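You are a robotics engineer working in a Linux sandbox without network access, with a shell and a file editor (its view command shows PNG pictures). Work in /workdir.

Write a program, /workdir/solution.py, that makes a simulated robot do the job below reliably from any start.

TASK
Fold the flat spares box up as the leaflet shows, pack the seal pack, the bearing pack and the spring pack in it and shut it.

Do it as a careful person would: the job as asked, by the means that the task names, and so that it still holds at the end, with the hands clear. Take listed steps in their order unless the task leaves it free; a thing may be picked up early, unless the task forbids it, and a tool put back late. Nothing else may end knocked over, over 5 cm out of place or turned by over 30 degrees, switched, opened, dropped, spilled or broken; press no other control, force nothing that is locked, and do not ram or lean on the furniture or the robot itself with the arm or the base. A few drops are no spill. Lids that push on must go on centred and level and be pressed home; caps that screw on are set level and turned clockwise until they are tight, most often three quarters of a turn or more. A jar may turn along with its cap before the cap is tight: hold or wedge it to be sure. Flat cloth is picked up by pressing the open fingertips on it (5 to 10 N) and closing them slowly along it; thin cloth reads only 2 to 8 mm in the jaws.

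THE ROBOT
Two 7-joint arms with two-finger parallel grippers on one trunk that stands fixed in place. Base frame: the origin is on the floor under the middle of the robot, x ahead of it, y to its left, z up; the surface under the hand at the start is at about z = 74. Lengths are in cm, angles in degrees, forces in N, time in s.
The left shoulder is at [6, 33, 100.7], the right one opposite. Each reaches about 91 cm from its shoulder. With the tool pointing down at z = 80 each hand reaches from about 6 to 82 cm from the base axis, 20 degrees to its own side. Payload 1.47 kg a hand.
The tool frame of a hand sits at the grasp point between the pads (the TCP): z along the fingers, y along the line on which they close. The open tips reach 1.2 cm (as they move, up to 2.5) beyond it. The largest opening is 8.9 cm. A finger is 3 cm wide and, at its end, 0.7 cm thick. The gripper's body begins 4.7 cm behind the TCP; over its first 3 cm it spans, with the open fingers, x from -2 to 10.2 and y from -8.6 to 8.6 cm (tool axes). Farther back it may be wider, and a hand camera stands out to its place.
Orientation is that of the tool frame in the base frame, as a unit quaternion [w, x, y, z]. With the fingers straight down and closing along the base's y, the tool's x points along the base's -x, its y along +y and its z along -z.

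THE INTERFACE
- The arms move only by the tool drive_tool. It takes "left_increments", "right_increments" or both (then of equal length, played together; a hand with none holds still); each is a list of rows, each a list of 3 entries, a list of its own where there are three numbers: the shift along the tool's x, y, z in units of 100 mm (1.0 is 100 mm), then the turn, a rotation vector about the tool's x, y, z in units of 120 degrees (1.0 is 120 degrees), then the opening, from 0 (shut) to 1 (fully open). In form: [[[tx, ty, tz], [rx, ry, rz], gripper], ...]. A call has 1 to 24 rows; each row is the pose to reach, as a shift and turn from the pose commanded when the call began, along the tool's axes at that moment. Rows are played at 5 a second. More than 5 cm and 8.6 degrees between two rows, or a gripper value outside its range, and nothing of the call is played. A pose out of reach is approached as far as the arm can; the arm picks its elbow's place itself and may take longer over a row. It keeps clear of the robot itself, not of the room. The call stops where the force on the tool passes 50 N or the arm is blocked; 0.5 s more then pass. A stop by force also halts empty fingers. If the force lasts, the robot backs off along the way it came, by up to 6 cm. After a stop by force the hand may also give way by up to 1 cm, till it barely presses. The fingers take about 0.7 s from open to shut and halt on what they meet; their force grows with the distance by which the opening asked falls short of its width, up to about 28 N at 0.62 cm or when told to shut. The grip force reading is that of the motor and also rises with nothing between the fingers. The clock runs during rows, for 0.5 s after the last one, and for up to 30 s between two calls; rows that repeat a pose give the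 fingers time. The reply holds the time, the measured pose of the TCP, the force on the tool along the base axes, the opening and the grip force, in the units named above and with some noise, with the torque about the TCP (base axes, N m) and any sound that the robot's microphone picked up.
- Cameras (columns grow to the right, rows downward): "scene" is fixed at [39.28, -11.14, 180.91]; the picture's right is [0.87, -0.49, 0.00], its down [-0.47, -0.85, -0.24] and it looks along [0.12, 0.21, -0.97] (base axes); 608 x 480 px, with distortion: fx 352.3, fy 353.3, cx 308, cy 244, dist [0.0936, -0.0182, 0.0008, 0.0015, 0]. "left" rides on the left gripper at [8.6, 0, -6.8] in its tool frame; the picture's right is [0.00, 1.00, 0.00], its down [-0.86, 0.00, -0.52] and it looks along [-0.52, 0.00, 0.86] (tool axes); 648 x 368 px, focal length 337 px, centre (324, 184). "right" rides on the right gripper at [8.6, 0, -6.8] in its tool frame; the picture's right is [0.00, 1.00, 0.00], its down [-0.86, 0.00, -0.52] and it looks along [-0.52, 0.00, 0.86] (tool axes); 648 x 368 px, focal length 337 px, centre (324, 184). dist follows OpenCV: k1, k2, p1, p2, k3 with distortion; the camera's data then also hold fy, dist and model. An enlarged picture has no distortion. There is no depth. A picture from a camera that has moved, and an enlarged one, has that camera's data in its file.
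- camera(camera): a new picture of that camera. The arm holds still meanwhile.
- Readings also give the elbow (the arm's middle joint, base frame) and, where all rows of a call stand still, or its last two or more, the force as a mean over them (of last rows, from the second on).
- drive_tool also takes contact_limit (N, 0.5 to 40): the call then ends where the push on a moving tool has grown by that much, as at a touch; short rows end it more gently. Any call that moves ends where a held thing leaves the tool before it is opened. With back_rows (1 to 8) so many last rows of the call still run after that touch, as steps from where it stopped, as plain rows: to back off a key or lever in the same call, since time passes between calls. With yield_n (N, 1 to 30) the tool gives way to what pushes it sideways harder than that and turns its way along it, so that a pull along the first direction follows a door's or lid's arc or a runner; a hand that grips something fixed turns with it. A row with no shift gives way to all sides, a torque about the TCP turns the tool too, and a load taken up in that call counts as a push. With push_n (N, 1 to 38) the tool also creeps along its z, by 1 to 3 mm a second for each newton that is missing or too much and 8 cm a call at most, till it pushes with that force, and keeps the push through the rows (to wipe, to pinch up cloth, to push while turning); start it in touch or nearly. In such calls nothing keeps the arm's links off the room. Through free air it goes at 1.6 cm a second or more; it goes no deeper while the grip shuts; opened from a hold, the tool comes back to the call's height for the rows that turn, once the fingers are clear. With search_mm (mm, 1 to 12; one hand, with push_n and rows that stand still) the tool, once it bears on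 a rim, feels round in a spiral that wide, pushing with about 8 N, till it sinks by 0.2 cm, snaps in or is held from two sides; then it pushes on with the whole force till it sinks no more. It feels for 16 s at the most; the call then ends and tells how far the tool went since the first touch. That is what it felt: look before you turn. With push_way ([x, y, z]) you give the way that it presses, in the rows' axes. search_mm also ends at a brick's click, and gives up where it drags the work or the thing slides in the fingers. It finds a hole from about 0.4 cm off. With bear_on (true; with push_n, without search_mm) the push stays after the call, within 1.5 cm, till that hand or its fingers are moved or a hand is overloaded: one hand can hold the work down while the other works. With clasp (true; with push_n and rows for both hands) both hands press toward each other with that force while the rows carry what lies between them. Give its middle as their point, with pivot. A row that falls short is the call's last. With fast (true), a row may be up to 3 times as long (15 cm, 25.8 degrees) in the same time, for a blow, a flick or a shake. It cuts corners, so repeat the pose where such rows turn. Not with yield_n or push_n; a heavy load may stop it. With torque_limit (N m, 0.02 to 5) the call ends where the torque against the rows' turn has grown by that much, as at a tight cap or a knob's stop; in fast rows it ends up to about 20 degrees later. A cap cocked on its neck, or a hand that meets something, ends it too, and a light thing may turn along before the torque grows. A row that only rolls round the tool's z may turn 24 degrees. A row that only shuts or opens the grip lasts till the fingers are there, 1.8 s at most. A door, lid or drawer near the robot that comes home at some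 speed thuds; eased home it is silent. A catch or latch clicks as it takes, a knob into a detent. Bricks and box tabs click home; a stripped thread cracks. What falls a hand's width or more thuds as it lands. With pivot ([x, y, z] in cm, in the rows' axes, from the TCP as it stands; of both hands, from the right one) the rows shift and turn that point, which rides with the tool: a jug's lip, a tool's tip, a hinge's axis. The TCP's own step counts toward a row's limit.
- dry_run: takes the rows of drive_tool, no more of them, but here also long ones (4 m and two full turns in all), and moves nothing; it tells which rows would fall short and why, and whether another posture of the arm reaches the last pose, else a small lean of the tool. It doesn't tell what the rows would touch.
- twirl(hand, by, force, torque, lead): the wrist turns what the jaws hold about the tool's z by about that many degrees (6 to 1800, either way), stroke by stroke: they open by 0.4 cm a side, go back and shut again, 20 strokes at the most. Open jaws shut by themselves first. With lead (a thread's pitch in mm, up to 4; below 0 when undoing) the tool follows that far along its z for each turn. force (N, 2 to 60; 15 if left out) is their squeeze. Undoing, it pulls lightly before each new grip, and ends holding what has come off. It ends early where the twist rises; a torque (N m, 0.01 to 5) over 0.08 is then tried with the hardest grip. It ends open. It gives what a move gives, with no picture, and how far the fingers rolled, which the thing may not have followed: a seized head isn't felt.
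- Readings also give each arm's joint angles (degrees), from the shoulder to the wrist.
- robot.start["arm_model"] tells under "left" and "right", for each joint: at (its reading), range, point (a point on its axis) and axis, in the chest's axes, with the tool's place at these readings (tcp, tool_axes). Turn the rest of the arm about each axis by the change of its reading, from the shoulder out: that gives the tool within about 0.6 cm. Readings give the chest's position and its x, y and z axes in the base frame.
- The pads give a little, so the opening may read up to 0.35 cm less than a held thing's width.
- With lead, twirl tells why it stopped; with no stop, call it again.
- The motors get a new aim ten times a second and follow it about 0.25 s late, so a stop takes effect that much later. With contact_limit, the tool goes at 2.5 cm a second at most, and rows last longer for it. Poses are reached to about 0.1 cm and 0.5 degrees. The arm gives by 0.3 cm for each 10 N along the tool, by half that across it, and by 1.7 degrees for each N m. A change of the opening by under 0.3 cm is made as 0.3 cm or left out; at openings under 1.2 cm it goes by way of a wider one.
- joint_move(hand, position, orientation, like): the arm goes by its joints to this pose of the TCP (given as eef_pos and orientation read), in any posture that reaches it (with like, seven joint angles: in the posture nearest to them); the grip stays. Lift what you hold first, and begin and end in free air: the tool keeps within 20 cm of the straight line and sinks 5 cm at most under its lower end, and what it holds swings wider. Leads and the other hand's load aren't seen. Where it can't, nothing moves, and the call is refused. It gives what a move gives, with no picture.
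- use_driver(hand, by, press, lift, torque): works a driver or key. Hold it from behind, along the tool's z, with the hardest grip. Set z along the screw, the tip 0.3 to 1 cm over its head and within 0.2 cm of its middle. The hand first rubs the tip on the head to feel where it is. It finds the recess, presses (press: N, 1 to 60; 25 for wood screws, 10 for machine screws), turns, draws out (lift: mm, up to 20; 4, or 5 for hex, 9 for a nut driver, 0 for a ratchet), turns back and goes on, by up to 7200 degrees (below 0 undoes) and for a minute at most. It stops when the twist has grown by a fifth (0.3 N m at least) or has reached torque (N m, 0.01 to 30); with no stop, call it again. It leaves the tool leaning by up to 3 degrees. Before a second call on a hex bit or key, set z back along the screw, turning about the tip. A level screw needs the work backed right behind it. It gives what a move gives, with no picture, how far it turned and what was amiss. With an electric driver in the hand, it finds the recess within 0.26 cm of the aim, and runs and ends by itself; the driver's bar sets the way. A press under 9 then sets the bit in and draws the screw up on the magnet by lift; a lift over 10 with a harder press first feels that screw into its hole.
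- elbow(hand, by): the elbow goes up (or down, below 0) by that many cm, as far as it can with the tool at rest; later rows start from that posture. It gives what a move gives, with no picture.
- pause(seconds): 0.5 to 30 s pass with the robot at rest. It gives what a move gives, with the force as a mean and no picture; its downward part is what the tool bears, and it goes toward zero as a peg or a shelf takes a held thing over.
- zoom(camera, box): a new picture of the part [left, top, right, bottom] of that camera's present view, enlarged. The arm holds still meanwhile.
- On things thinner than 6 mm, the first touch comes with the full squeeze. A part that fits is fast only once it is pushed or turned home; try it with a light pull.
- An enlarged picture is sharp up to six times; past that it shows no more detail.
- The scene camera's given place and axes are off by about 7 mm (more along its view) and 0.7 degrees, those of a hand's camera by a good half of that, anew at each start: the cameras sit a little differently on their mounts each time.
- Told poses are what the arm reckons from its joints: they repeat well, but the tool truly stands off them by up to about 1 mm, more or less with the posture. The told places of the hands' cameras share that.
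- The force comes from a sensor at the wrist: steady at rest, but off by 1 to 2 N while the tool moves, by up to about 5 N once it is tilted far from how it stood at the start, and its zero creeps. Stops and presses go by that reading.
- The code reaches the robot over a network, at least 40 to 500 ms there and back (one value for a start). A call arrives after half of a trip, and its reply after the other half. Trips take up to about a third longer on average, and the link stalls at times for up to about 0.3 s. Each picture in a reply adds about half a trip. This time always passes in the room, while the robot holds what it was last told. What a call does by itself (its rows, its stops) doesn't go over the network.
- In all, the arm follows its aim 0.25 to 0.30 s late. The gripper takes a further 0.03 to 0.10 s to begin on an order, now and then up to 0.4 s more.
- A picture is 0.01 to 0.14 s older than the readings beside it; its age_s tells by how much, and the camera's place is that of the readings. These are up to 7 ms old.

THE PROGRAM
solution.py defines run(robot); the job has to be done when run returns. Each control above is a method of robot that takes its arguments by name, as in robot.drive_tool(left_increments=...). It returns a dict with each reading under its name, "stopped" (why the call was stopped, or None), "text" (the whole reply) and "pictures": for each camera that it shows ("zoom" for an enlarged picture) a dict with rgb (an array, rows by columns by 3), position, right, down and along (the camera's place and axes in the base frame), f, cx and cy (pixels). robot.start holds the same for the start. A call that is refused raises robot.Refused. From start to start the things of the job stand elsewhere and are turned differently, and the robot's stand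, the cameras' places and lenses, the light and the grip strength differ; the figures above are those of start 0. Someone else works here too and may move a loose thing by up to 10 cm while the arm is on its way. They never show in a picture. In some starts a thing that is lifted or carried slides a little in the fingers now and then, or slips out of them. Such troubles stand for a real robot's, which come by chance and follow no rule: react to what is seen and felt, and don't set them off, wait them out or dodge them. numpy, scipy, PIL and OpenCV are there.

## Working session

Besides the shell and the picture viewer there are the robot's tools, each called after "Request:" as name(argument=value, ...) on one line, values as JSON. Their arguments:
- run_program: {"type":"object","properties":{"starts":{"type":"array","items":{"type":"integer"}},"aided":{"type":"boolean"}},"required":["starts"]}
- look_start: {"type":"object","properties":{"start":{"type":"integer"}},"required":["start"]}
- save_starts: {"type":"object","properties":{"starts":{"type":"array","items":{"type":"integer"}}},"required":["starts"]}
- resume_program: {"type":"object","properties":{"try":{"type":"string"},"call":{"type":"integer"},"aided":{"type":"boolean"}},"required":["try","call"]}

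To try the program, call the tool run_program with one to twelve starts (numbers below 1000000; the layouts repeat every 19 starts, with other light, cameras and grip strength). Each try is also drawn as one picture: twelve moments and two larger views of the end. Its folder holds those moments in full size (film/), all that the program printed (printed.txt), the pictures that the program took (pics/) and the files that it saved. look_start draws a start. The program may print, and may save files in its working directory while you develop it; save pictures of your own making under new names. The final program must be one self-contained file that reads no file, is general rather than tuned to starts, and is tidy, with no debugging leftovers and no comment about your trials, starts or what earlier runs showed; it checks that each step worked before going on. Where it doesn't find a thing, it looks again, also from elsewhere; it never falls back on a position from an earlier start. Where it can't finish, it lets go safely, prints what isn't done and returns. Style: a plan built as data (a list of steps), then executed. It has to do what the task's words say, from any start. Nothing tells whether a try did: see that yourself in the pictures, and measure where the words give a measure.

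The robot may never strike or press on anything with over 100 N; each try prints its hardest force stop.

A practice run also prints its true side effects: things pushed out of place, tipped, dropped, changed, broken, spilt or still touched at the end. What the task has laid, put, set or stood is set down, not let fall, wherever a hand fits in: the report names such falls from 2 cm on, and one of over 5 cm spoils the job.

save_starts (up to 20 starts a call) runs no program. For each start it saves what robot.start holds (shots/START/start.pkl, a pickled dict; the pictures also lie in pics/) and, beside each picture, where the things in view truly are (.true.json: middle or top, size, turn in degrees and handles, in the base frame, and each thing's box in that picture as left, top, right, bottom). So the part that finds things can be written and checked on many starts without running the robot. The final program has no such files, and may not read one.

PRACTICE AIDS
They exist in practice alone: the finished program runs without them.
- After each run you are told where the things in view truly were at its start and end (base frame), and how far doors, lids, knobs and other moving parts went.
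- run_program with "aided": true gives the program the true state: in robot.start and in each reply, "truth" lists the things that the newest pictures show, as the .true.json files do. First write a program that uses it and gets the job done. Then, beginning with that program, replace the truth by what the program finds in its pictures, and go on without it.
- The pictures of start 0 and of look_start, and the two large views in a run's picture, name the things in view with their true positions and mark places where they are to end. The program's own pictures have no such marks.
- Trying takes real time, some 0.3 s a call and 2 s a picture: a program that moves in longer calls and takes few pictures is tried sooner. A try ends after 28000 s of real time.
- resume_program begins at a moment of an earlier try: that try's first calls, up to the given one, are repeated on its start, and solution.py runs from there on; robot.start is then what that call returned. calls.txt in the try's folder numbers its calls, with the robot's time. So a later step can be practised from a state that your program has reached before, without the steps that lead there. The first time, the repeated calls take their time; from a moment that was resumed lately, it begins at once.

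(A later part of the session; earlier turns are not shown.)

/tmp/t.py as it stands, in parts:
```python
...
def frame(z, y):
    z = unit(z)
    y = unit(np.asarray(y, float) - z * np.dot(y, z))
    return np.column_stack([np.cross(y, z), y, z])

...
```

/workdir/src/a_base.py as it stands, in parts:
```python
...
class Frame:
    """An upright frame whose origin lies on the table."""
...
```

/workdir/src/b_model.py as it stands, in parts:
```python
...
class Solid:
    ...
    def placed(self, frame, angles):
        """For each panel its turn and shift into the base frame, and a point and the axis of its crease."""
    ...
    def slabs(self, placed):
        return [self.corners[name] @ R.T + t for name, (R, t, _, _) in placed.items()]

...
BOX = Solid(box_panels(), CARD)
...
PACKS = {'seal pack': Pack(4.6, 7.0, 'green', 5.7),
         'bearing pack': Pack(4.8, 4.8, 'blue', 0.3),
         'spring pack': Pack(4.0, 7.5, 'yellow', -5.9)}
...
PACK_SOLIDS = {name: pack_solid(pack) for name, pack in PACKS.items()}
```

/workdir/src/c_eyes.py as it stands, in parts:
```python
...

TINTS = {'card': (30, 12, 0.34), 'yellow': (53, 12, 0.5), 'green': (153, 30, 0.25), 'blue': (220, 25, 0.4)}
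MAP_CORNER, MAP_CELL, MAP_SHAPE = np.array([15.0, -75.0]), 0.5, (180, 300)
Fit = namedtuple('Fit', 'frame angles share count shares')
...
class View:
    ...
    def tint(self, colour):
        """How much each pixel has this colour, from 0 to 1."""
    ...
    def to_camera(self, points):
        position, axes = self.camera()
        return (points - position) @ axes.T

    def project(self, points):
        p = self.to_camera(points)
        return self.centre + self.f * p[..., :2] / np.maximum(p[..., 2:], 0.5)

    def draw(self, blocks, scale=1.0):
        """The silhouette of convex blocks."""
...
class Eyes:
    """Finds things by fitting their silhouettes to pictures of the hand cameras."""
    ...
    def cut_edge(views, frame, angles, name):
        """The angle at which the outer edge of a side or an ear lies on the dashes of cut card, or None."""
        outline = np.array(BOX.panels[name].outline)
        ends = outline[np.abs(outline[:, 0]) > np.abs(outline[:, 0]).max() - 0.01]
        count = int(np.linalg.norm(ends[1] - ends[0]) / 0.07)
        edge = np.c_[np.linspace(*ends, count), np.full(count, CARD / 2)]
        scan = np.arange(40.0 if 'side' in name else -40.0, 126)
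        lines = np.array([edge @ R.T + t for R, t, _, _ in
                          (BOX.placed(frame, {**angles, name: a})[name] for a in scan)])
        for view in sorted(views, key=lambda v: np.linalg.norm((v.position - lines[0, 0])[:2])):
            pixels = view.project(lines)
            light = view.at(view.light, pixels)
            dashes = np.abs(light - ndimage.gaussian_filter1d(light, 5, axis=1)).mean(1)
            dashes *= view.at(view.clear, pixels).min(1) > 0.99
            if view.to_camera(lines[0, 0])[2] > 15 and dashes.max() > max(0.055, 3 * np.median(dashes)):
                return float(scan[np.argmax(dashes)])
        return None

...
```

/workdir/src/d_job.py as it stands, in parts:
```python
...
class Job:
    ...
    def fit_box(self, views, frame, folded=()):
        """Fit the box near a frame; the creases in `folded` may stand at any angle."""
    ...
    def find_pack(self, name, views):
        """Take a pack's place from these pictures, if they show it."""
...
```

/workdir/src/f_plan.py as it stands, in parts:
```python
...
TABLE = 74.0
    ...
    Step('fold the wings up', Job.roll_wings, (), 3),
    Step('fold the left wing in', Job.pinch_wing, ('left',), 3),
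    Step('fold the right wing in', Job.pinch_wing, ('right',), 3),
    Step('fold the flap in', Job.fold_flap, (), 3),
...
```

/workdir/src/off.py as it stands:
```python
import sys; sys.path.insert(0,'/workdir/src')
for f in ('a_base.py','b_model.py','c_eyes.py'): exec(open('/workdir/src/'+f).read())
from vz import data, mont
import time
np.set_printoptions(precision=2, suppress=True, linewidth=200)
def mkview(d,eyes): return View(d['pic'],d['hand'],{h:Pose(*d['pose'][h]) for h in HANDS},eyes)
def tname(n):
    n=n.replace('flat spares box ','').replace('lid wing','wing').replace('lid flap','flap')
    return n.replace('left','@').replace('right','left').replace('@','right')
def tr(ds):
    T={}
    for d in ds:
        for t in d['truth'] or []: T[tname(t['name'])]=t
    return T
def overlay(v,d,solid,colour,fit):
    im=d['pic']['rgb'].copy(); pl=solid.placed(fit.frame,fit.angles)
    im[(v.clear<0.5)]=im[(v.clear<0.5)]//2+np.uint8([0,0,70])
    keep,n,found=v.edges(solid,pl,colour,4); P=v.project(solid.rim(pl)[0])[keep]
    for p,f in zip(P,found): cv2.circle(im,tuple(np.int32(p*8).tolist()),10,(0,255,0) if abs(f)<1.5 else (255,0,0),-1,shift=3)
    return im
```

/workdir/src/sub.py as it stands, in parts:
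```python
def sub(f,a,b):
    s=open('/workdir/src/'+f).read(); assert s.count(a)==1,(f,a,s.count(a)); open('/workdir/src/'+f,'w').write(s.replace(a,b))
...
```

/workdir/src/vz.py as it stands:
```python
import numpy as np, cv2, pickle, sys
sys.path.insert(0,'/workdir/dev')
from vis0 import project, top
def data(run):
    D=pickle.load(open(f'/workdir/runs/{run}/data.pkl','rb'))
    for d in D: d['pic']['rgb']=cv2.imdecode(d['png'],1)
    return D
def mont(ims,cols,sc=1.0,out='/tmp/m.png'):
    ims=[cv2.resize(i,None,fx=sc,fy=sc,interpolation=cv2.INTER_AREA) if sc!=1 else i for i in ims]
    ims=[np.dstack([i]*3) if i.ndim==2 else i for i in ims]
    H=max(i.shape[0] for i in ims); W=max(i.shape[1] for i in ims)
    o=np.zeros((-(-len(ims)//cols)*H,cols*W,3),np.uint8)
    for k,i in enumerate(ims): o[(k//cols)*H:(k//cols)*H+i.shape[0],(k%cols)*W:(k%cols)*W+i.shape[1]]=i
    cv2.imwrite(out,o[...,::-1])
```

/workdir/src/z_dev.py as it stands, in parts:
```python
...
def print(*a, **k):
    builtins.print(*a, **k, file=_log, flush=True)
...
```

View /tmp/m.png

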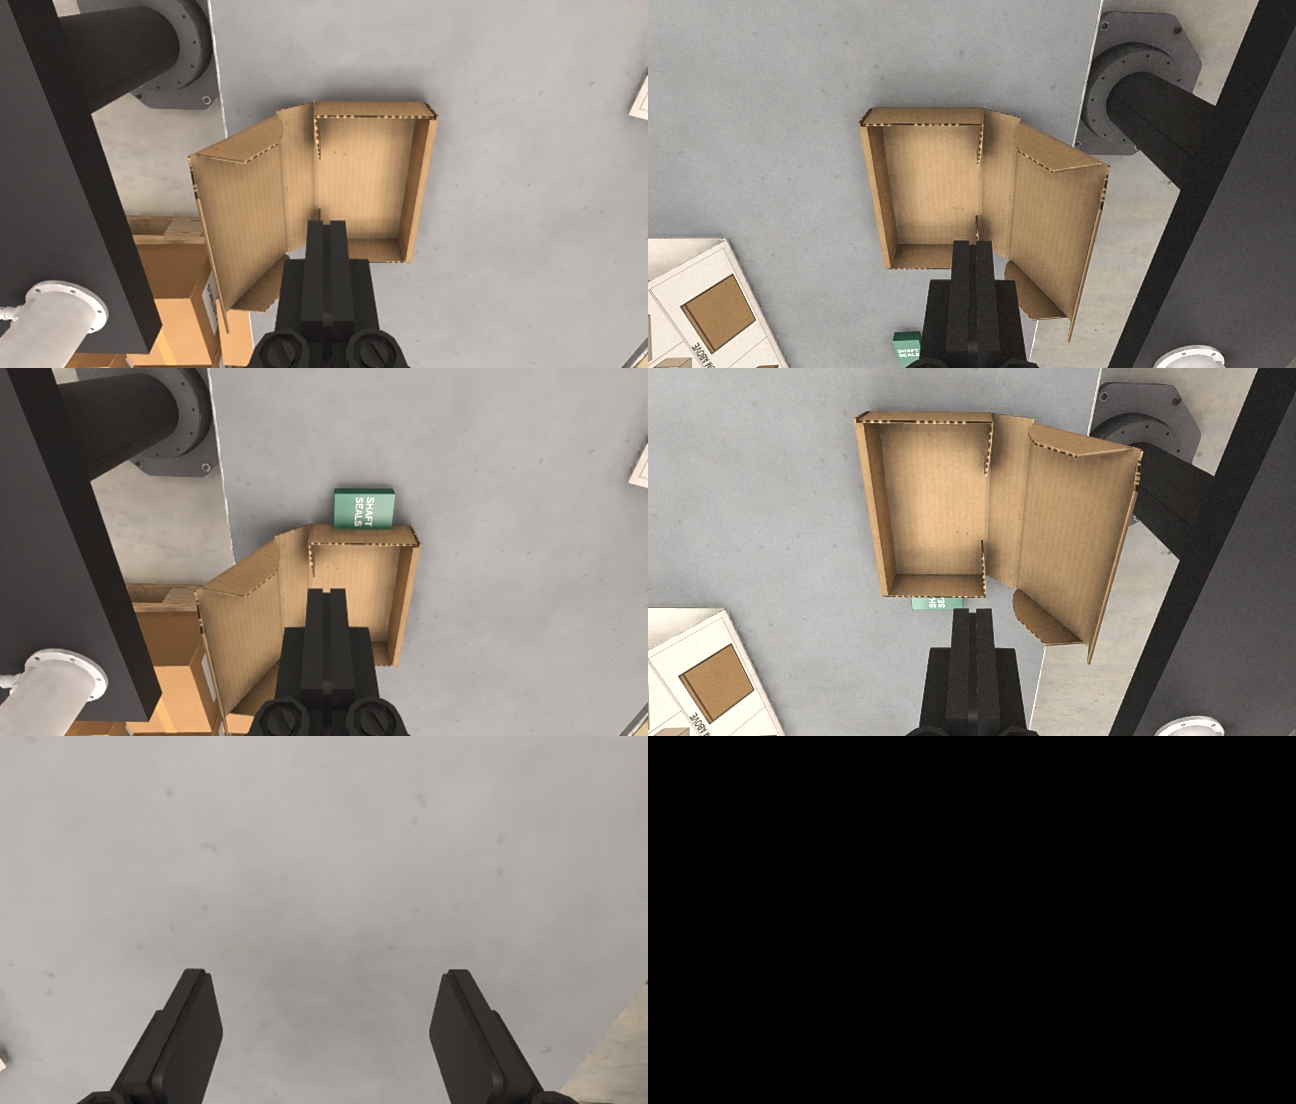

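```bash
cd /workdir/runs; cat 068_start34/printed.txt | cut -c1-600 | tail -20; ls 068_start34/film; sed -n 336,392p 068_start34/calls.txt | tr '\n' ';'; cd ../src; cat > t1.py <<'E'
from off import *
for r in ('068_start34','068_start37','068_start20','068_start29'):
  D=data(r); print(r)
  for d in D:
    if 'pack the' in d['tag'] and d['pose'][d['hand']][0][2]<92:
        print(d['call'],d['hand'],d['pose'][d['hand']][0],d['pose'][d['hand']][1][:,2],d['pose'][d['hand']][1][:,0],[(t['name'][:4],t['centre'],t.get('yaw')) for t in d['truth'] if 'pack' in t['name']])
print([t for t in D[0]['truth'] if 'pack' in t['name']])
E
./py t1.py
```

```text
00_0s.png
01_39s.png
02_74s.png
03_99s.png
04_139s.png
05_194s.png
06_306s.png
07_436s.png
08_611s.png
09_717s.png
10_839s.png
11_939s.png
336 679.8 s camera;337 679.9 s camera;338 683.8 s drive_tool;339 686.0 s drive_tool;340 687.8 s drive_tool;341 690.2 s drive_tool;342 691.4 s drive_tool;343 691.5 s camera;344 691.6 s camera;345 693.1 s drive_tool;346 694.1 s drive_tool;347 697.6 s drive_tool;348 699.2 s drive_tool;349 704.8 s drive_tool;350 706.8 s drive_tool;351 706.9 s camera;352 708.7 s drive_tool;353 710.1 s drive_tool;354 711.2 s drive_tool;355 716.6 s drive_tool;356 717.8 s drive_tool;357 717.8 s camera;358 718.0 s camera;359 719.6 s drive_tool;360 719.6 s camera;361 719.8 s camera;362 721.6 s drive_tool;363 721.7 s camera;364 721.8 s camera;365 723.3 s drive_tool;366 723.4 s camera;367 723.5 s camera;368 725.8 s drive_tool;369 725.8 s camera;370 726.0 s camera;371 727.4 s drive_tool;372 727.5 s camera;373 727.6 s camera;374 729.8 s drive_tool;375 733.8 s drive_tool;376 733.8 s camera;377 735.1 s drive_tool;378 736.7 s drive_tool;379 742.7 s drive_tool;380 744.5 s drive_tool;381 747.4 s drive_tool;382 748.8 s drive_tool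;383 750.3 s drive_tool;384 751.5 s drive_tool;385 754.9 s drive_tool;386 754.9 s camera;387 755.1 s camera;388 759.0 s drive_tool;389 761.3 s drive_tool;390 763.1 s drive_tool;391 765.5 s drive_tool;392 766.7 s drive_tool;068_start34
326 left [58.72 28.09 84.85] [-0.    0.01 -1.  ] [ 0.09 -1.   -0.01] [('seal', [58.6, 27.8, 74.9], -174.0), ('bear', [56.5, -39.0, 74.9], 96.0), ('spri', [44.6, -40.5, 74.9], -16.0)]
344 right [ 56.02 -16.21  78.28] [-0.  0. -1.] [1. 0. 0.] [('seal', [53.4, 6.6, 74.9], -90.0), ('bear', [56.5, -39.0, 74.9], 96.0), ('spri', [44.6, -40.5, 74.9], -16.0)]
351 left [58.58 27.8  84.75] [-0.  0. -1.] [ 0.1 -1.  -0. ] [('seal', [53.4, 6.6, 74.9], -90.0), ('bear', [56.5, -39.0, 74.9], 96.0), ('spri', [44.6, -40.5, 74.9], -16.0)]
376 left [53.36  6.76 84.66] [-0.  0. -1.] [ 1.   -0.02 -0.  ] [('seal', [53.4, 6.6, 74.9], -90.0), ('bear', [56.5, -39.0, 74.9], 96.0), ('spri', [44.6, -40.5, 74.9], -16.0)]
394 right [ 55.94 -16.12  78.27] [-0.  0. -1.] [ 1.  0. -0.] [('seal', [53.2, 6.7, 74.9], -90.0), ('bear', [56.5, -39.0, 74.9], 96.0), ('spri', [44.6, -40.5, 74.9], -16.0)]
401 right [53.07 -0.44 85.02] [-0. -0. -1.] [ 1. -0. -0.] [('seal', [53.2, 6.7, 74.9], -90.0), ('bear', [56.5, -39.0, 74.9], 96.0), ('spri', [44.6, -40.5, 74.9], -16.0)]
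412 left [53.32  6.81 84.78] [ 0.  0. -1.] [ 1.   -0.01  0.  ] [('seal', [53.2, 6.7, 74.9], -90.0), ('bear', [56.5, -39.0, 74.9], 96.0), ('spri', [44.6, -40.5, 74.9], -16.0)]
430 right [ 56.02 -16.11  78.26] [ 0. -0. -1.] [ 1. -0.  0.] [('seal', [53.0, 6.6, 74.9], -90.0), ('bear', [56.5, -39.0, 74.9], 96.0), ('spri', [44.6, -40.5, 74.9], -16.0)]
437 right [53.24 -0.34 85.12] [ 0.  0. -1.] [ 1.   -0.01  0.  ] [('seal', [53.0, 6.6, 74.9], -90.0), ('bear', [56.5, -39.0, 74.9], 96.0), ('spri', [44.6, -40.5, 74.9], -16.0)]
448 left [53.14  6.81 84.77] [ 0.  0. -1.] [ 1.   -0.02  0.  ] [('seal', [53.0, 6.6, 74.9], -90.0), ('bear', [56.5, -39.0, 74.9], 96.0), ('spri', [44.6, -40.5, 74.9], -16.0)]
466 right [ 55.92 -16.24  78.31] [-0. -0. -1.] [ 1.  0. -0.] [('seal', [52.8, 6.6, 74.9], -90.0), ('bear', [56.5, -39.0, 74.9], 96.0), ('spri', [44.6, -40.5, 74.9], -16.0)]
473 right [53.28 -0.43 85.12] [ 0. -0. -1.] [ 1.   -0.01  0.  ] [('seal', [52.8, 6.6, 74.9], -90.0), ('bear', [56.5, -39.0, 74.9], 96.0), ('spri', [44.6, -40.5, 74.9], -16.0)]
484 left [52.71  6.7  84.77] [-0.  0. -1.] [ 1.   -0.02 -0.  ] [('seal', [52.8, 6.6, 74.9], -90.0), ('bear', [56.5, -39.0, 74.9], 96.0), ('spri', [44.6, -40.5, 74.9], -16.0)]
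068_start37
296 left [45.18 19.59 84.7 ] [-0.  0. -1.] [ 0.69 -0.72 -0.  ] [('seal', [45.5, 19.9, 74.9], 44.0), ('spri', [71.5, -33.1, 74.9], 81.0)]
314 right [ 56.02 -16.22  78.23] [ 0.  0. -1.] [1. 0. 0.] [('seal', [51.5, 6.6, 74.9], 90.0), ('spri', [71.5, -33.1, 74.9], 81.0)]
320 left [45.35 19.89 84.83] [-0.01  0.   -1.  ] [ 0.69 -0.72 -0.01] [('seal', [51.5, 6.6, 74.9], 90.0), ('spri', [71.5, -33.1, 74.9], 81.0)]
331 left [51.71  6.73 84.84] [ 0.  0. -1.] [1.   0.01 0.  ] [('seal', [51.5, 6.6, 74.9], 90.0), ('bear', [58.3, -41.6, 74.9], 163.0), ('spri', [71.5, -33.1, 74.9], 81.0)]
349 right [ 55.93 -16.14  78.46] [-0.01 -0.   -1.  ] [ 1.    0.01 -0.01] [('seal', [51.9, 6.6, 74.9], 90.0), ('spri', [71.5, -33.1, 74.9], 81.0)]
356 right [53.15 -0.41 84.85] [-0.01 -0.   -1.  ] [ 1.    0.   -0.01] [('seal', [51.9, 6.6, 74.9], 90.0), ('spri', [71.5, -33.1, 74.9], 81.0)]
384 right [53.07 -0.35 84.91] [-0.  0. -1.] [ 1.  0. -0.] [('seal', [51.9, 6.6, 74.9], 90.0), ('bear', [58.3, -41.6, 74.9], 163.0), ('spri', [71.5, -33.1, 74.9], 81.0)]
412 right [53.1  -0.43 84.73] [ 0. -0. -1.] [ 1. -0.  0.] [('seal', [51.9, 6.6, 74.9], 90.0), ('bear', [58.3, -41.6, 74.9], 163.0), ('spri', [71.5, -33.1, 74.9], 81.0)]
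423 left [51.79  6.73 84.79] [-0.01 -0.   -1.  ] [ 1.   -0.01 -0.01] [('seal', [51.9, 6.6, 74.9], 90.0), ('bear', [58.3, -41.6, 74.9], 163.0), ('spri', [71.5, -33.1, 74.9], 81.0)]
068_start20
338 left [47.74 20.08 84.84] [ 0. -0. -1.] [ 0.76 -0.65  0.  ] [('seal', [48.4, 19.5, 74.9], -130.0), ('bear', [36.2, 16.8, 74.9], 71.0), ('spri', [65.5, -41.8, 74.9], 115.0)]
352 left [35.54 17.56 84.78] [ 0.  0. -1.] [ 0.94 -0.34  0.  ] [('seal', [52.7, -0.6, 75.2], -84.0), ('bear', [36.2, 16.8, 74.9], 71.0), ('spri', [65.5, -41.8, 74.9], 115.0)]
367 right [ 65.94 -41.12  84.74] [-0.  0. -1.] [ 0.91  0.42 -0.  ] [('seal', [52.7, -0.6, 75.2], -84.0), ('bear', [53.1, -5.8, 75.2], -174.0), ('spri', [65.5, -41.8, 74.9], 115.0)]
381 right [ 53.62 -11.92  85.04] [ 0.  0. -1.] [1.  0.1 0. ] [('seal', [52.7, -0.6, 75.2], -84.0), ('bear', [53.1, -5.7, 75.2], -174.0), ('spri', [54.3, -11.9, 75.2], 96.0)]
392 right [ 53.68 -12.05  84.98] [-0. -0. -1.] [ 0.99  0.12 -0.  ] [('seal', [52.7, -0.8, 75.2], -84.0), ('bear', [53.0, -5.6, 75.2], -173.0), ('spri', [54.4, -12.1, 75.2], 96.0)]
406 right [ 53.57 -12.3   85.1 ] [ 0. -0. -1.] [ 1.   0.1 -0. ] [('seal', [52.7, -0.8, 75.2], -84.0), ('bear', [53.0, -5.6, 75.2], -173.0), ('spri', [53.6, -12.3, 75.2], 96.0)]
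420 right [ 53.67 -12.35  85.11] [-0. -0. -1.] [ 0.99  0.1  -0.  ] [('seal', [52.7, -0.8, 75.2], -84.0), ('bear', [53.0, -5.6, 75.2], -173.0), ('spri', [54.3, -12.2, 75.2], 96.0)]
068_start29
343 left [46.22 36.12 84.9 ] [ 0. -0. -1.] [ 0.22 -0.98  0.  ] [('seal', [45.9, 37.0, 74.9], -168.0), ('bear', [36.9, 25.5, 74.9], 48.0), ('spri', [71.3, -30.1, 74.9], 141.0)]
358 right [52.67 -0.44 85.03] [ 0.   -0.01 -1.  ] [1.   0.03 0.  ] [('seal', [52.6, -0.3, 75.2], -88.0), ('bear', [36.9, 25.5, 74.9], 48.0), ('spri', [71.3, -30.1, 74.9], 141.0)]
370 right [52.22 -0.13 85.03] [-0.  0. -1.] [ 1.    0.05 -0.  ] [('seal', [52.5, -0.1, 75.2], -88.0), ('bear', [36.9, 25.5, 74.9], 48.0), ('spri', [71.3, -30.1, 74.9], 141.0)]
382 right [52.17  0.05 85.12] [ 0.   -0.01 -1.  ] [1.   0.03 0.  ] [('seal', [52.6, 0.1, 75.2], -88.0), ('bear', [36.9, 25.5, 74.9], 48.0), ('spri', [71.3, -30.1, 74.9], 141.0)]
397 right [52.86  0.2  85.13] [ 0. -0. -1.] [1.   0.04 0.  ] [('seal', [53.2, 0.1, 75.2], -88.0), ('bear', [36.9, 25.5, 74.9], 48.0), ('spri', [71.3, -30.1, 74.9], 141.0)]
411 left [37.34 24.74 84.75] [-0.  0. -1.] [ 0.75 -0.66 -0.  ] [('seal', [53.2, 0.1, 75.2], -88.0), ('bear', [36.9, 25.5, 74.9], 48.0)]
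426 right [ 72.14 -30.38  84.95] [-0. -0. -1.] [ 0.64  0.77 -0.  ] [('seal', [53.2, 0.1, 75.2], -88.0), ('bear', [53.0, -5.3, 75.2], -178.0), ('spri', [71.3, -30.1, 74.9], 141.0)]
440 right [ 53.16 -11.41  85.08] [-0.  0. -1.] [ 1.    0.04 -0.  ] [('seal', [53.2, 0.1, 75.2], -88.0), ('bear', [53.0, -5.3, 75.2], -178.0), ('spri', [54.1, -11.6, 75.2], 92.0)]
457 right [ 54.22 -11.38  85.02] [ 0. -0. -1.] [1.   0.05 0.  ] [('seal', [53.2, 0.1, 75.2], -88.0), ('bear', [53.0, -5.3, 75.2], -178.0), ('spri', [54.1, -11.6, 75.2], 92.0)]
474 right [ 54.33 -11.39  84.96] [ 0. -0. -1.] [1.   0.05 0.  ] [('seal', [53.2, 0.1, 75.2], -88.0), ('bear', [53.0, -5.3, 75.2], -178.0), ('spri', [54.1, -11.6, 75.2], 92.0)]
485 right [ 53.24 -11.54  85.01] [-0. -0. -1.] [ 1.    0.06 -0.  ] [('seal', [53.2, -0.1, 75.2], -88.0), ('bear', [53.0, -5.4, 75.2], -178.0), ('spri', [54.1, -11.7, 75.2], 93.0)]
512 right [ 53.18 -11.69  84.93] [-0.   -0.01 -1.  ] [ 1.    0.06 -0.  ] [('seal', [53.2, -0.1, 75.2], -88.0), ('bear', [53.0, -5.4, 75.2], -178.0), ('spri', [54.1, -11.7, 75.2], 93.0)]
539 right [ 53.13 -11.57  84.91] [-0.   -0.01 -1.  ] [ 1.    0.06 -0.  ] [('seal', [53.2, -0.1, 75.2], -88.0), ('bear', [53.0, -5.4, 75.2], -178.0), ('spri', [54.1, -11.7, 75.2], 93.0)]
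[{'name': 'seal pack', 'centre': [45.9, 37.0, 74.9], 'size': [4.6, 7.0, 1.8], 'yaw': -168.0, 'tilt': 0, 'foot_top_z': [74.0, 75.8]}, {'name': 'bearing pack', 'centre': [37.6, 1.6, 74.9], 'size': [4.8, 4.8, 1.8], 'yaw': 47.0, 'tilt': 0, 'foot_top_z': [74.0, 75.8]}, {'name': 'spring pack', 'centre': [66.6, -14.8, 74.9], 'size': [4.0, 7.5, 1.8], 'yaw': 140.0, 'tilt': 0, 'foot_top_z': [74.0, 75.8]}]
```

View /workdir/runs/068_start34/film.png

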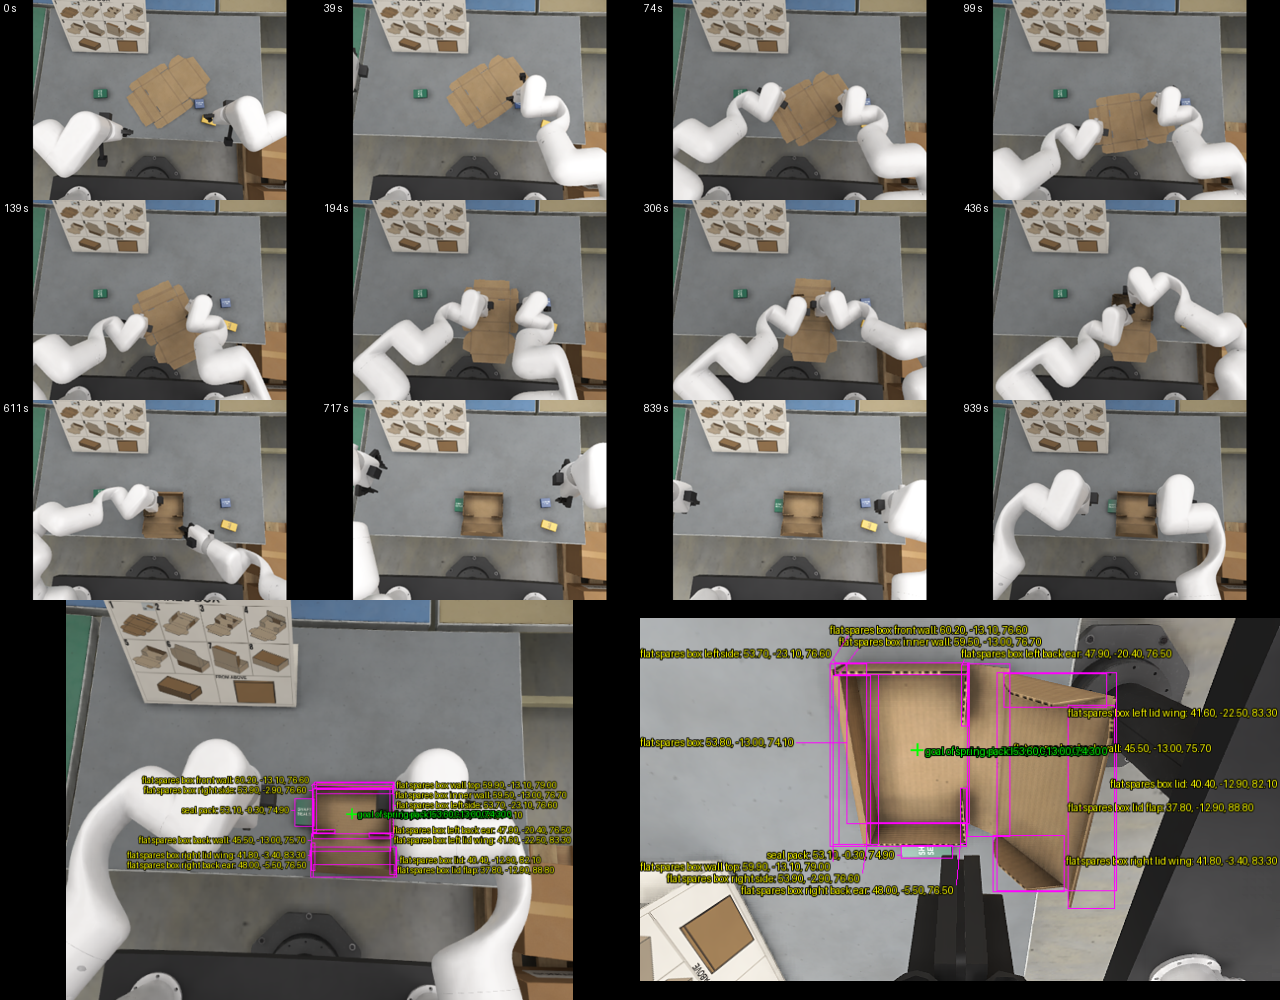

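```bash
cd /workdir/src; cat > t1.py <<'E'
from off import *
def eyes_at(D,i):
    e=Eyes(None,74.0)
    L=[d['look'] for d in D[:i+1] if 'look' in d][-1]; e.mount,e.white=L['mount'],L['white']; return e
ims=[]
for r,calls in (('068_start20',(367,377,378,381)),('068_start29',(353,354,358,440))):
  D=data(r)
  for i,d in enumerate(D):
    if d['call'] in calls:
        e=eyes_at(D,i); v=mkview(d,e); T=tr([d]); n='spring pack' if r[-2:]=='20' or d['call']==440 else 'seal pack'
        if n not in T: continue
        t=T[n]; fr=Frame(*t['centre'][:2],t['foot_top_z'][0],t['yaw'])
        im=overlay(v,d,PACK_SOLIDS[n],PACKS[n].colour,Fit(fr,{},0,0,0))
        c=np.clip(v.project(np.array(t['centre'])).astype(int),[110,110],[648-110,368-110])
        sl=np.s_[c[1]-110:c[1]+110,c[0]-110:c[0]+110]
        ims+=[im[sl],np.uint8(v.tint(PACKS[n].colour)*255)[sl]]
mont(ims,4,1.4)
E
./py t1.py
```

```text
(no output)
```

View /tmp/m.png

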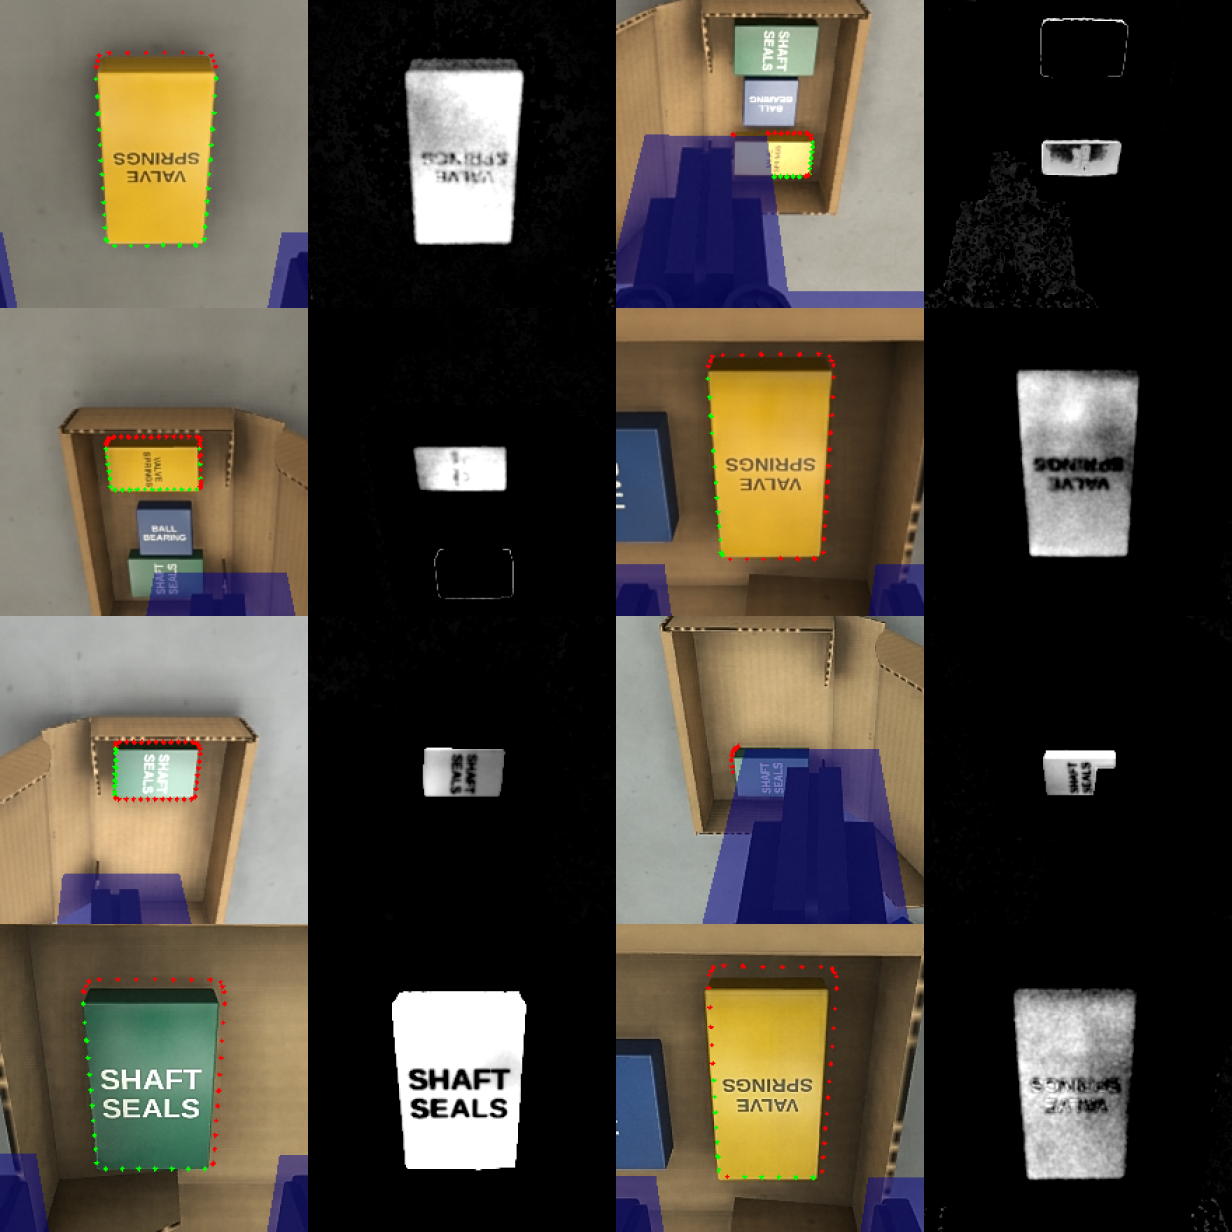

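```bash
cd /workdir/src; cat >> off.py <<'E'
def eyes_at(D,i):
    e=Eyes(None,74.0)
    L=[d['look'] for d in D[:i+1] if 'look' in d] or [d['look'] for d in D if 'look' in d][:1]; e.mount,e.white=L[-1]['mount'],dict(L[-1]['white']); return e
E
cat > t1.py <<'E'
from off import *
import glob,os
import matplotlib; matplotlib.use('Agg')
E
./py t1.py 2>&1 | tail -1; cat > t1.py <<'E'
from off import *
import glob,os
W=np.zeros((500,1200,3),np.uint8)+255
def dot(hs,col,k=0):
    for h,s,v in hs: cv2.circle(W,(int(k*600+(h-15)*11),int(499-s*499)),1,col,-1)
rng=np.random.default_rng(0)
for r in sorted(glob.glob('/workdir/runs/068*')):
  D=data(os.path.basename(r))
  for i,d in enumerate(D):
    if not('pack' in d['tag']) : continue
    T=tr([d])
    if 'spring pack' not in T: continue
    e=eyes_at(D,i); v=mkview(d,e); t=T['spring pack']; fr=Frame(*t['centre'][:2],t['foot_top_z'][0],t['yaw'])
    sl=PACK_SOLIDS['spring pack'].slabs(PACK_SOLIDS['spring pack'].placed(fr,{}))[0]
    k=np.ones((7,7),np.uint8)
    top=v.draw([sl[4:]]); full=v.draw([sl]); ok=v.clear>0.9
    ins=int(t['foot_top_z'][0]>74.1)
    if v.to_camera(fr.origin)[2]>30 and ins: continue
    m=[(cv2.erode(top,k)>0)&ok,(cv2.erode(full,k)>0)&(cv2.dilate(top,k)==0)&ok,(cv2.dilate(full,np.ones((60,60),np.uint8))>0)&(cv2.dilate(full,np.ones((20,20),np.uint8))==0)&ok]
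    for mm,c in zip(m,((0,160,0),(255,0,0),(0,0,255))):
        p=v.hsv[mm]
        if len(p)>10: dot(p[rng.choice(len(p),40)],c,ins)
for k in (0,1):
  for h in range(20,66,5): cv2.putText(W,str(h),(k*600+(h-15)*11-8,495),0,0.4,(0,0,0))
for s in range(1,10): cv2.putText(W,str(s/10),(0,499-s*50),0,0.4,(0,0,0))
mont([W],1)
E
./py t1.py
```

```text
ModuleNotFoundError: No module named 'matplotlib'
```

View /tmp/m.png

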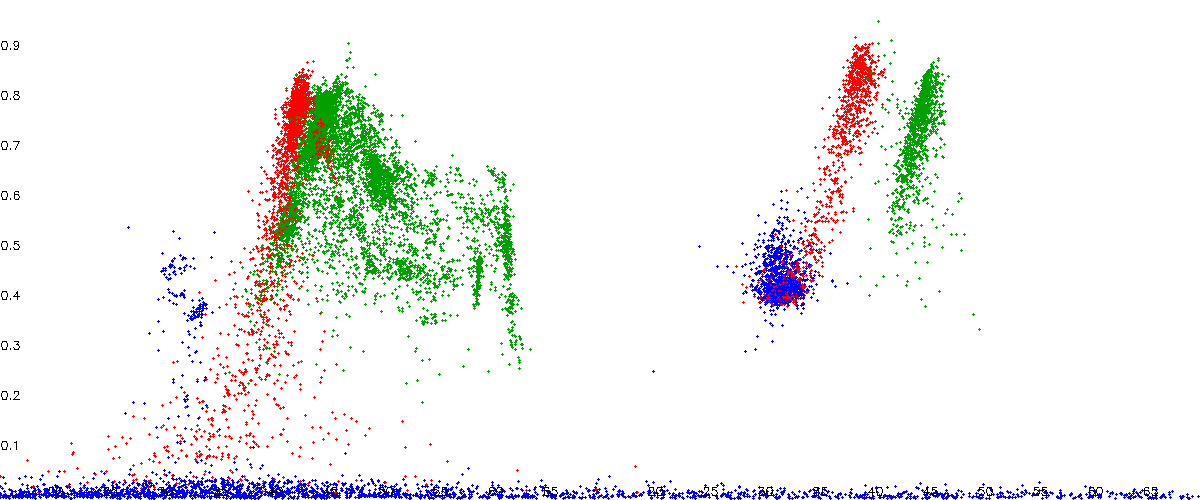

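```bash
cd /workdir/src; cat sub.py; python3 - <<'E'
from sub import *
sub('c_eyes.py',"'yellow': (53, 12, 0.5)","'yellow': (52, 17, 0.5)")
sub('c_eyes.py','''"""The angle at which the outer edge of a side or an ear lies on the dashes of cut card, or None."""''','''"""The angle at which the outer edge of a side, ear or wing lies on the dashes of cut card, or None."""''')
sub('c_eyes.py',"scan = np.arange(40.0 if 'side' in name else -40.0, 126)","scan = np.arange(-40.0 if 'ear' in name else 40.0, 126)")
E
cat >> off.py <<'E'
exec(open('/workdir/src/d_job.py').read()); TABLE=74.0
def job_at(D,i):
    j=object.__new__(Job); j.eyes=eyes_at(D,i); L=([d['look'] for d in D[:i+1] if 'look' in d] or [d['look'] for d in D if 'look' in d][:1])[-1]
    j.box=L['box'] and Frame(*L['box']); j.angles={**dict.fromkeys(BOX.hinges,0.0),**L['angles']}; j.loose=dict(L['loose']); j.packs={}; j.sides=[30,-55,55]; return j
E
cat > t1.py <<'E'
from off import *
import glob,os
from multiprocessing import Pool
def f(r):
  D=data(os.path.basename(r)); out=[]; o2=[]
  for i,d in enumerate(D):
    if 'look' in d and ('wing' in d['tag'] or 'flap' in d['tag']) and d['look']['folded']:
        j=job_at(D,i); vs=[mkview(x,j.eyes) for x in D[i+1-d['look']['n']:i+1]]; T=tr(D[i+1-d['look']['n']:i+1])
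        fit=j.fit_box(vs,j.box,d['look']['folded'])
        for n in ('left wing','right wing'):
            a=j.eyes.cut_edge(vs,fit.frame,fit.angles,n); out.append('%.0f:%s'%(T[n]['now'],a and '%+.0f'%(a-T[n]['now'])))
    if 'pack the' in d['tag']:
        n=d['tag'][9:]; j=job_at(D,i)
        if 'look' in d: ds=D[i+1-d['look']['n']:i+1]
        elif d['pose'][d['hand']][0][2]<90: ds=[d]
        else: continue
        T=tr(ds)
        if n not in T: continue
        t=T[n]; ins=t['foot_top_z'][0]>74.1
        if not ins and len(ds)>1: continue
        vs=[mkview(x,j.eyes) for x in ds]; F=[]; f0=j.eyes.fit
        j.eyes.fit=lambda *a,**k:(F.append(f0(*a,**k)),F[-1])[1]
        j.find_pack(n,vs); e=F[-1].frame.origin[:2]-t['centre'][:2]
        o2.append('%s%s%d %.2f/%d %.1f,%.1f'%(n[:2],'*'*ins,len(ds),F[-1].share,F[-1].count,*e))
  return r[-2:]+' '+' '.join(out)+'\n   '+' | '.join(o2[:14])
print(*Pool(5).map(f,sorted(glob.glob('/workdir/runs/068*'))),sep='\n')
E
nproc; ./py t1.py
```

```text
def sub(f,a,b):
    s=open('/workdir/src/'+f).read(); assert s.count(a)==1,(f,a,s.count(a)); open('/workdir/src/'+f,'w').write(s.replace(a,b))
def between(f,a,b,new):
    s=open('/workdir/src/'+f).read(); i=s.index(a); j=s.index(b,i+1); open('/workdir/src/'+f,'w').write(s[:i]+new+s[j:])
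2
19 
   
20 47:+0 46:+1 56:+3 46:+2 56:+3 96:+3 56:+3 96:+3
   se1 1.00/43 -0.2,0.2 | se*2 0.60/50 0.0,0.4 | be1 1.00/40 -0.1,0.2 | be*2 0.74/68 0.1,0.3 | sp1 0.25/14 -0.4,0.4 | sp*2 0.91/73 0.1,0.3 | sp*1 0.53/23 -0.1,0.1 | sp*2 0.91/68 -0.0,0.2 | sp*1 1.00/44 -0.2,-0.0 | sp*2 0.85/60 0.0,0.2 | sp*1 1.00/43 -0.2,-0.0 | sp*2 0.88/67 0.1,0.2 | sp*1 1.00/44 -0.1,-0.1 | sp*2 0.91/67 0.1,0.2
21 46:+1 46:+1 57:+2 46:+2 57:+2 92:+2 57:+2 92:+2
   se1 1.00/42 -0.1,0.0 | se*2 0.54/45 -0.0,0.3 | be1 1.00/39 -0.0,0.1 | be*2 0.76/66 0.1,0.2 | sp1 1.00/43 0.1,0.1 | sp*2 0.75/62 -0.0,0.1 | sp*1 1.00/43 -0.1,0.1 | sp*2 0.80/65 -0.0,0.2 | sp*1 1.00/43 -0.1,0.0 | sp*2 0.76/65 -0.0,0.1 | sp*1 0.98/41 -0.1,0.0 | sp*2 0.75/62 -0.0,0.2 | sp*1 1.00/43 -0.1,0.0 | sp*2 0.77/62 -0.0,0.2
22 46:+2 47:+0 57:+2 46:+2 57:+2 57:+2 57:+3 57:+2
   se1 1.00/43 0.0,-0.2 | se*2 0.59/48 0.1,0.2 | be1 1.00/39 -0.0,0.0 | be1 0.32/10 -0.4,-0.0 | be1 0.97/37 0.0,0.0 | be*2 0.80/73 0.1,0.2 | sp1 0.14/6 0.3,-0.4 | sp*2 0.82/60 0.0,0.2 | sp*1 1.00/43 -0.1,0.1 | sp*2 0.83/58 0.1,0.1 | sp*1 1.00/42 -0.1,0.0 | sp*2 0.83/60 -0.0,0.1 | sp*1 1.00/44 -0.1,0.1 | sp*2 0.84/58 0.0,0.1
24 46:+0 46:+1 85:+1 46:+0 85:+1 93:+1 85:+1 93:+1
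   se1 1.00/43 -0.1,0.0 | se*2 0.59/44 0.0,0.2 | be1 0.18/7 0.0,-0.9 | be1 0.26/11 -0.1,-0.8 | be1 0.21/8 -0.4,-0.8 | be*2 0.77/57 -0.1,0.3 | sp1 1.00/43 -0.1,0.0 | sp*2 0.98/64 -0.1,0.1 | sp*1 1.00/42 -0.1,-0.1 | sp*2 0.90/62 -0.1,0.1 | sp*1 0.19/11 -0.2,-0.1 | sp*2 0.82/56 -0.1,0.2 | sp*1 0.98/42 -0.1,-0.0 | sp*2 0.90/60 -0.1,0.2
26 47:+1 46:+1 57:+2 46:+0 57:+2 97:+2 57:+2 97:+1
   se1 1.00/43 -0.1,0.1 | se*2 0.59/46 0.2,0.3 | be1 0.16/8 -1.6,-1.9 | be*2 0.77/68 0.2,0.3 | sp1 1.00/43 -0.1,-0.2 | sp*2 0.67/58 -0.0,0.2 | sp*1 0.19/10 -0.3,0.2 | sp*2 0.72/61 -0.0,0.2 | sp*1 0.19/11 -0.3,0.1 | sp*2 0.70/60 -0.0,0.2 | sp*1 0.98/43 -0.3,-0.0 | sp*2 0.74/64 -0.0,0.2 | sp*1 1.00/44 -0.3,-0.0 | sp*2 0.77/65 0.1,0.1
29 47:+1 47:+1 94:+2 47:+1 94:+2 93:+1 94:+1 92:+0
   se1 1.00/43 0.0,-0.2 | se*2 0.44/26 -0.1,0.3 | se*1 0.57/24 -0.4,0.1 | se*2 0.47/28 0.0,0.2 | se*1 0.48/20 -0.4,0.2 | se*2 0.51/30 -0.1,0.2 | se*1 0.58/25 -0.5,0.0 | se*2 0.43/26 -0.0,0.3 | se*1 0.69/29 -0.5,0.1 | se*2 0.48/28 -0.1,0.3 | be1 1.00/39 0.0,-0.1 | be*2 0.73/54 -0.1,0.4 | sp1 0.31/13 0.2,-0.2 | sp*2 0.88/70 -0.2,0.2
33 46:+1 46:+1 96:+2 46:+1 95:+2 56:+3 95:+2 56:+3
   se1 1.00/43 -0.2,0.1 | se*2 0.49/40 -0.1,0.2 | be1 0.26/10 -0.1,-0.8 | be*2 0.77/70 0.0,0.2 | sp1 1.00/43 -0.1,0.1 | sp*2 0.65/55 -0.1,0.2 | sp*1 1.00/43 -0.2,-0.1 | sp*2 0.67/56 -0.1,0.2 | sp*1 1.00/44 -0.2,0.0 | sp*2 0.71/59 -0.1,0.2 | sp*1 1.00/43 -0.2,0.0 | sp*2 0.61/52 -0.1,0.2 | sp*1 0.95/41 -0.2,-0.0 | sp*2 0.71/59 -0.0,0.1
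34 46:+1 46:+1 96:+2 46:+1 95:+2 96:+1 95:+2 96:+1
   se1 1.00/43 -0.0,0.0 | se1 0.00/0 -4.9,29.9 | se1 1.00/42 -0.1,-0.0 | se1 0.12/5 0.3,1.0 | se1 0.14/6 0.2,-0.2 | se1 0.22/8 -0.4,0.7 | se1 1.00/43 -0.0,0.0 | se1 0.10/5 -0.4,1.1 | se1 0.11/5 0.1,-0.2
37 46:+1 46:+1 57:+3 46:+2 57:+2 86:+1 57:+2 86:+1
   se1 1.00/43 -0.1,0.0 | se1 0.00/0 -19.0,13.9 | se1 1.00/44 -0.1,-0.0 | se1 0.21/7 -0.0,0.8 | se1 0.20/7 -0.1,0.8 | se1 0.18/6 -0.0,0.8 | se1 1.00/43 -0.1,0.1
```

```bash
cd /workdir/src; head -30 ../runs/068_start19/log.txt | cut -c1-200; cat > t1.py <<'E'
from off import *
D=data('068_start19')
for d in D[:12]: print(d['call'],d['hand'],d['pose'][d['hand']][0],d['pose'][d['hand']][1][:,2],d['pose'][d['hand']][1][:,0],[(t['name'][:4],t['centre'],t.get('yaw')) for t in d['truth'] if 'pack' in t['name']])
mont([d['pic']['rgb'] for d in D[:6]],2)
E
./py t1.py
```

```text
[0] t=0 find the box and the packs
  [8] look 0.92/465 at 56.3 10.3 247 err -0.09 -0.37 0.4 |
[8] t=14 set the packs aside
  [11] pack spring pack False None
  [24] pack spring pack False None
  [37] pack spring pack False None
  [50] pack spring pack False None
set the packs aside: the spring pack does not stay in one place
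   [61] STOP stopped in row 24 (left hand): the arm was blocked (hand on the other arm); the commanded pose is now the measured one
set the packs aside: stopped in row 24 (left hand): the arm was blocked (hand on the other arm); the commanded pose is now the measured one
  [64] pack spring pack False None
  [77] pack spring pack False None
  [90] pack spring pack False None
  [103] pack spring pack False None
set the packs aside: the spring pack does not stay in one place
   [114] STOP stopped in row 24 (left hand): the arm was blocked (hand on the other arm); the commanded pose is now the measured one
set the packs aside: stopped in row 24 (left hand): the arm was blocked (hand on the other arm); the commanded pose is now the measured one
  [117] pack spring pack False None
  [130] pack spring pack False None
  [143] pack spring pack False None
  [156] pack spring pack False None
set the packs aside: the spring pack does not stay in one place
   [167] STOP stopped in row 24 (left hand): the arm was blocked (hand on the other arm); the commanded pose is now the measured one
set the packs aside: stopped in row 24 (left hand): the arm was blocked (hand on the other arm); the commanded pose is now the measured one
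  [170] pack spring pack False None
  [183] pack spring pack False None
  [196] pack spring pack False None
  [209] pack spring pack False None
set the packs aside: the spring pack does not stay in one place
   [220] STOP stopped in row 24 (right hand): the force on the tool passed its limit at 54 N (the readings are from after the stop) (hand on the
4 left [ 56.    34.09 109.23] [ 0.  0. -1.] [0. 1. 0.] [('seal', [52.6, 38.3, 74.9], -52.0), ('bear', [48.0, -8.1, 74.9], -16.0), ('spri', [56.1, -22.4, 74.9], -174.0)]
5 right [ 56.06 -34.08 109.27] [-0.01  0.   -1.  ] [-0. -1.  0.] [('seal', [52.6, 38.3, 74.9], -52.0), ('bear', [48.0, -8.1, 74.9], -16.0), ('spri', [56.1, -22.4, 74.9], -174.0)]
7 left [ 55.98  41.55 109.17] [-0.    0.37 -0.93] [-0.    0.93  0.37] [('seal', [52.6, 38.3, 74.9], -52.0), ('bear', [48.0, -8.1, 74.9], -16.0), ('spri', [56.1, -22.4, 74.9], -174.0)]
8 right [ 56.   -41.53 109.19] [-0.01 -0.37 -0.93] [-0.   -0.93  0.37] [('seal', [52.6, 38.3, 74.9], -52.0), ('bear', [48.0, -8.1, 74.9], -16.0), ('spri', [56.1, -22.4, 74.9], -174.0)]
11 right [ 56.12 -22.26  84.79] [-0. -0. -1.] [-0.07  1.    0.  ] [('seal', [52.6, 38.3, 74.9], -52.0), ('bear', [48.0, -8.1, 74.9], -16.0), ('spri', [56.1, -22.4, 74.9], -174.0)]
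17 left [ 55.99  34.01 109.24] [ 0.  0. -1.] [-0.  1.  0.] [('seal', [52.6, 38.3, 74.9], -52.0), ('bear', [48.0, -8.1, 74.9], -16.0), ('spri', [56.1, -22.4, 74.9], -174.0)]
18 right [ 56.03 -33.96 109.32] [ 0. -0. -1.] [-0. -1. -0.] [('seal', [52.6, 38.3, 74.9], -52.0), ('bear', [48.0, -8.1, 74.9], -16.0), ('spri', [56.1, -22.4, 74.9], -174.0)]
20 left [ 55.98  41.56 109.21] [-0.    0.37 -0.93] [0.   0.93 0.37] [('seal', [52.6, 38.3, 74.9], -52.0), ('bear', [48.0, -8.1, 74.9], -16.0), ('spri', [56.1, -22.4, 74.9], -174.0)]
21 right [ 56.02 -41.49 109.22] [-0.   -0.37 -0.93] [-0.   -0.93  0.37] [('seal', [52.6, 38.3, 74.9], -52.0), ('bear', [48.0, -8.1, 74.9], -16.0), ('spri', [56.1, -22.4, 74.9], -174.0)]
24 right [ 56.19 -22.07  84.8 ] [-0.  0. -1.] [-0.1  1.   0. ] [('seal', [52.6, 38.3, 74.9], -52.0), ('bear', [48.0, -8.1, 74.9], -16.0), ('spri', [56.1, -22.4, 74.9], -174.0)]
30 left [ 56.03  34.01 109.24] [ 0.    0.01 -1.  ] [-0.    1.    0.01] [('seal', [52.6, 38.3, 74.9], -52.0), ('bear', [48.0, -8.1, 74.9], -16.0), ('spri', [56.1, -22.4, 74.9], -174.0)]
31 right [ 56.04 -33.96 109.37] [ 0. -0. -1.] [ 0. -1.  0.] [('seal', [52.6, 38.3, 74.9], -52.0), ('bear', [48.0, -8.1, 74.9], -16.0), ('spri', [56.1, -22.4, 74.9], -174.0)]
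```

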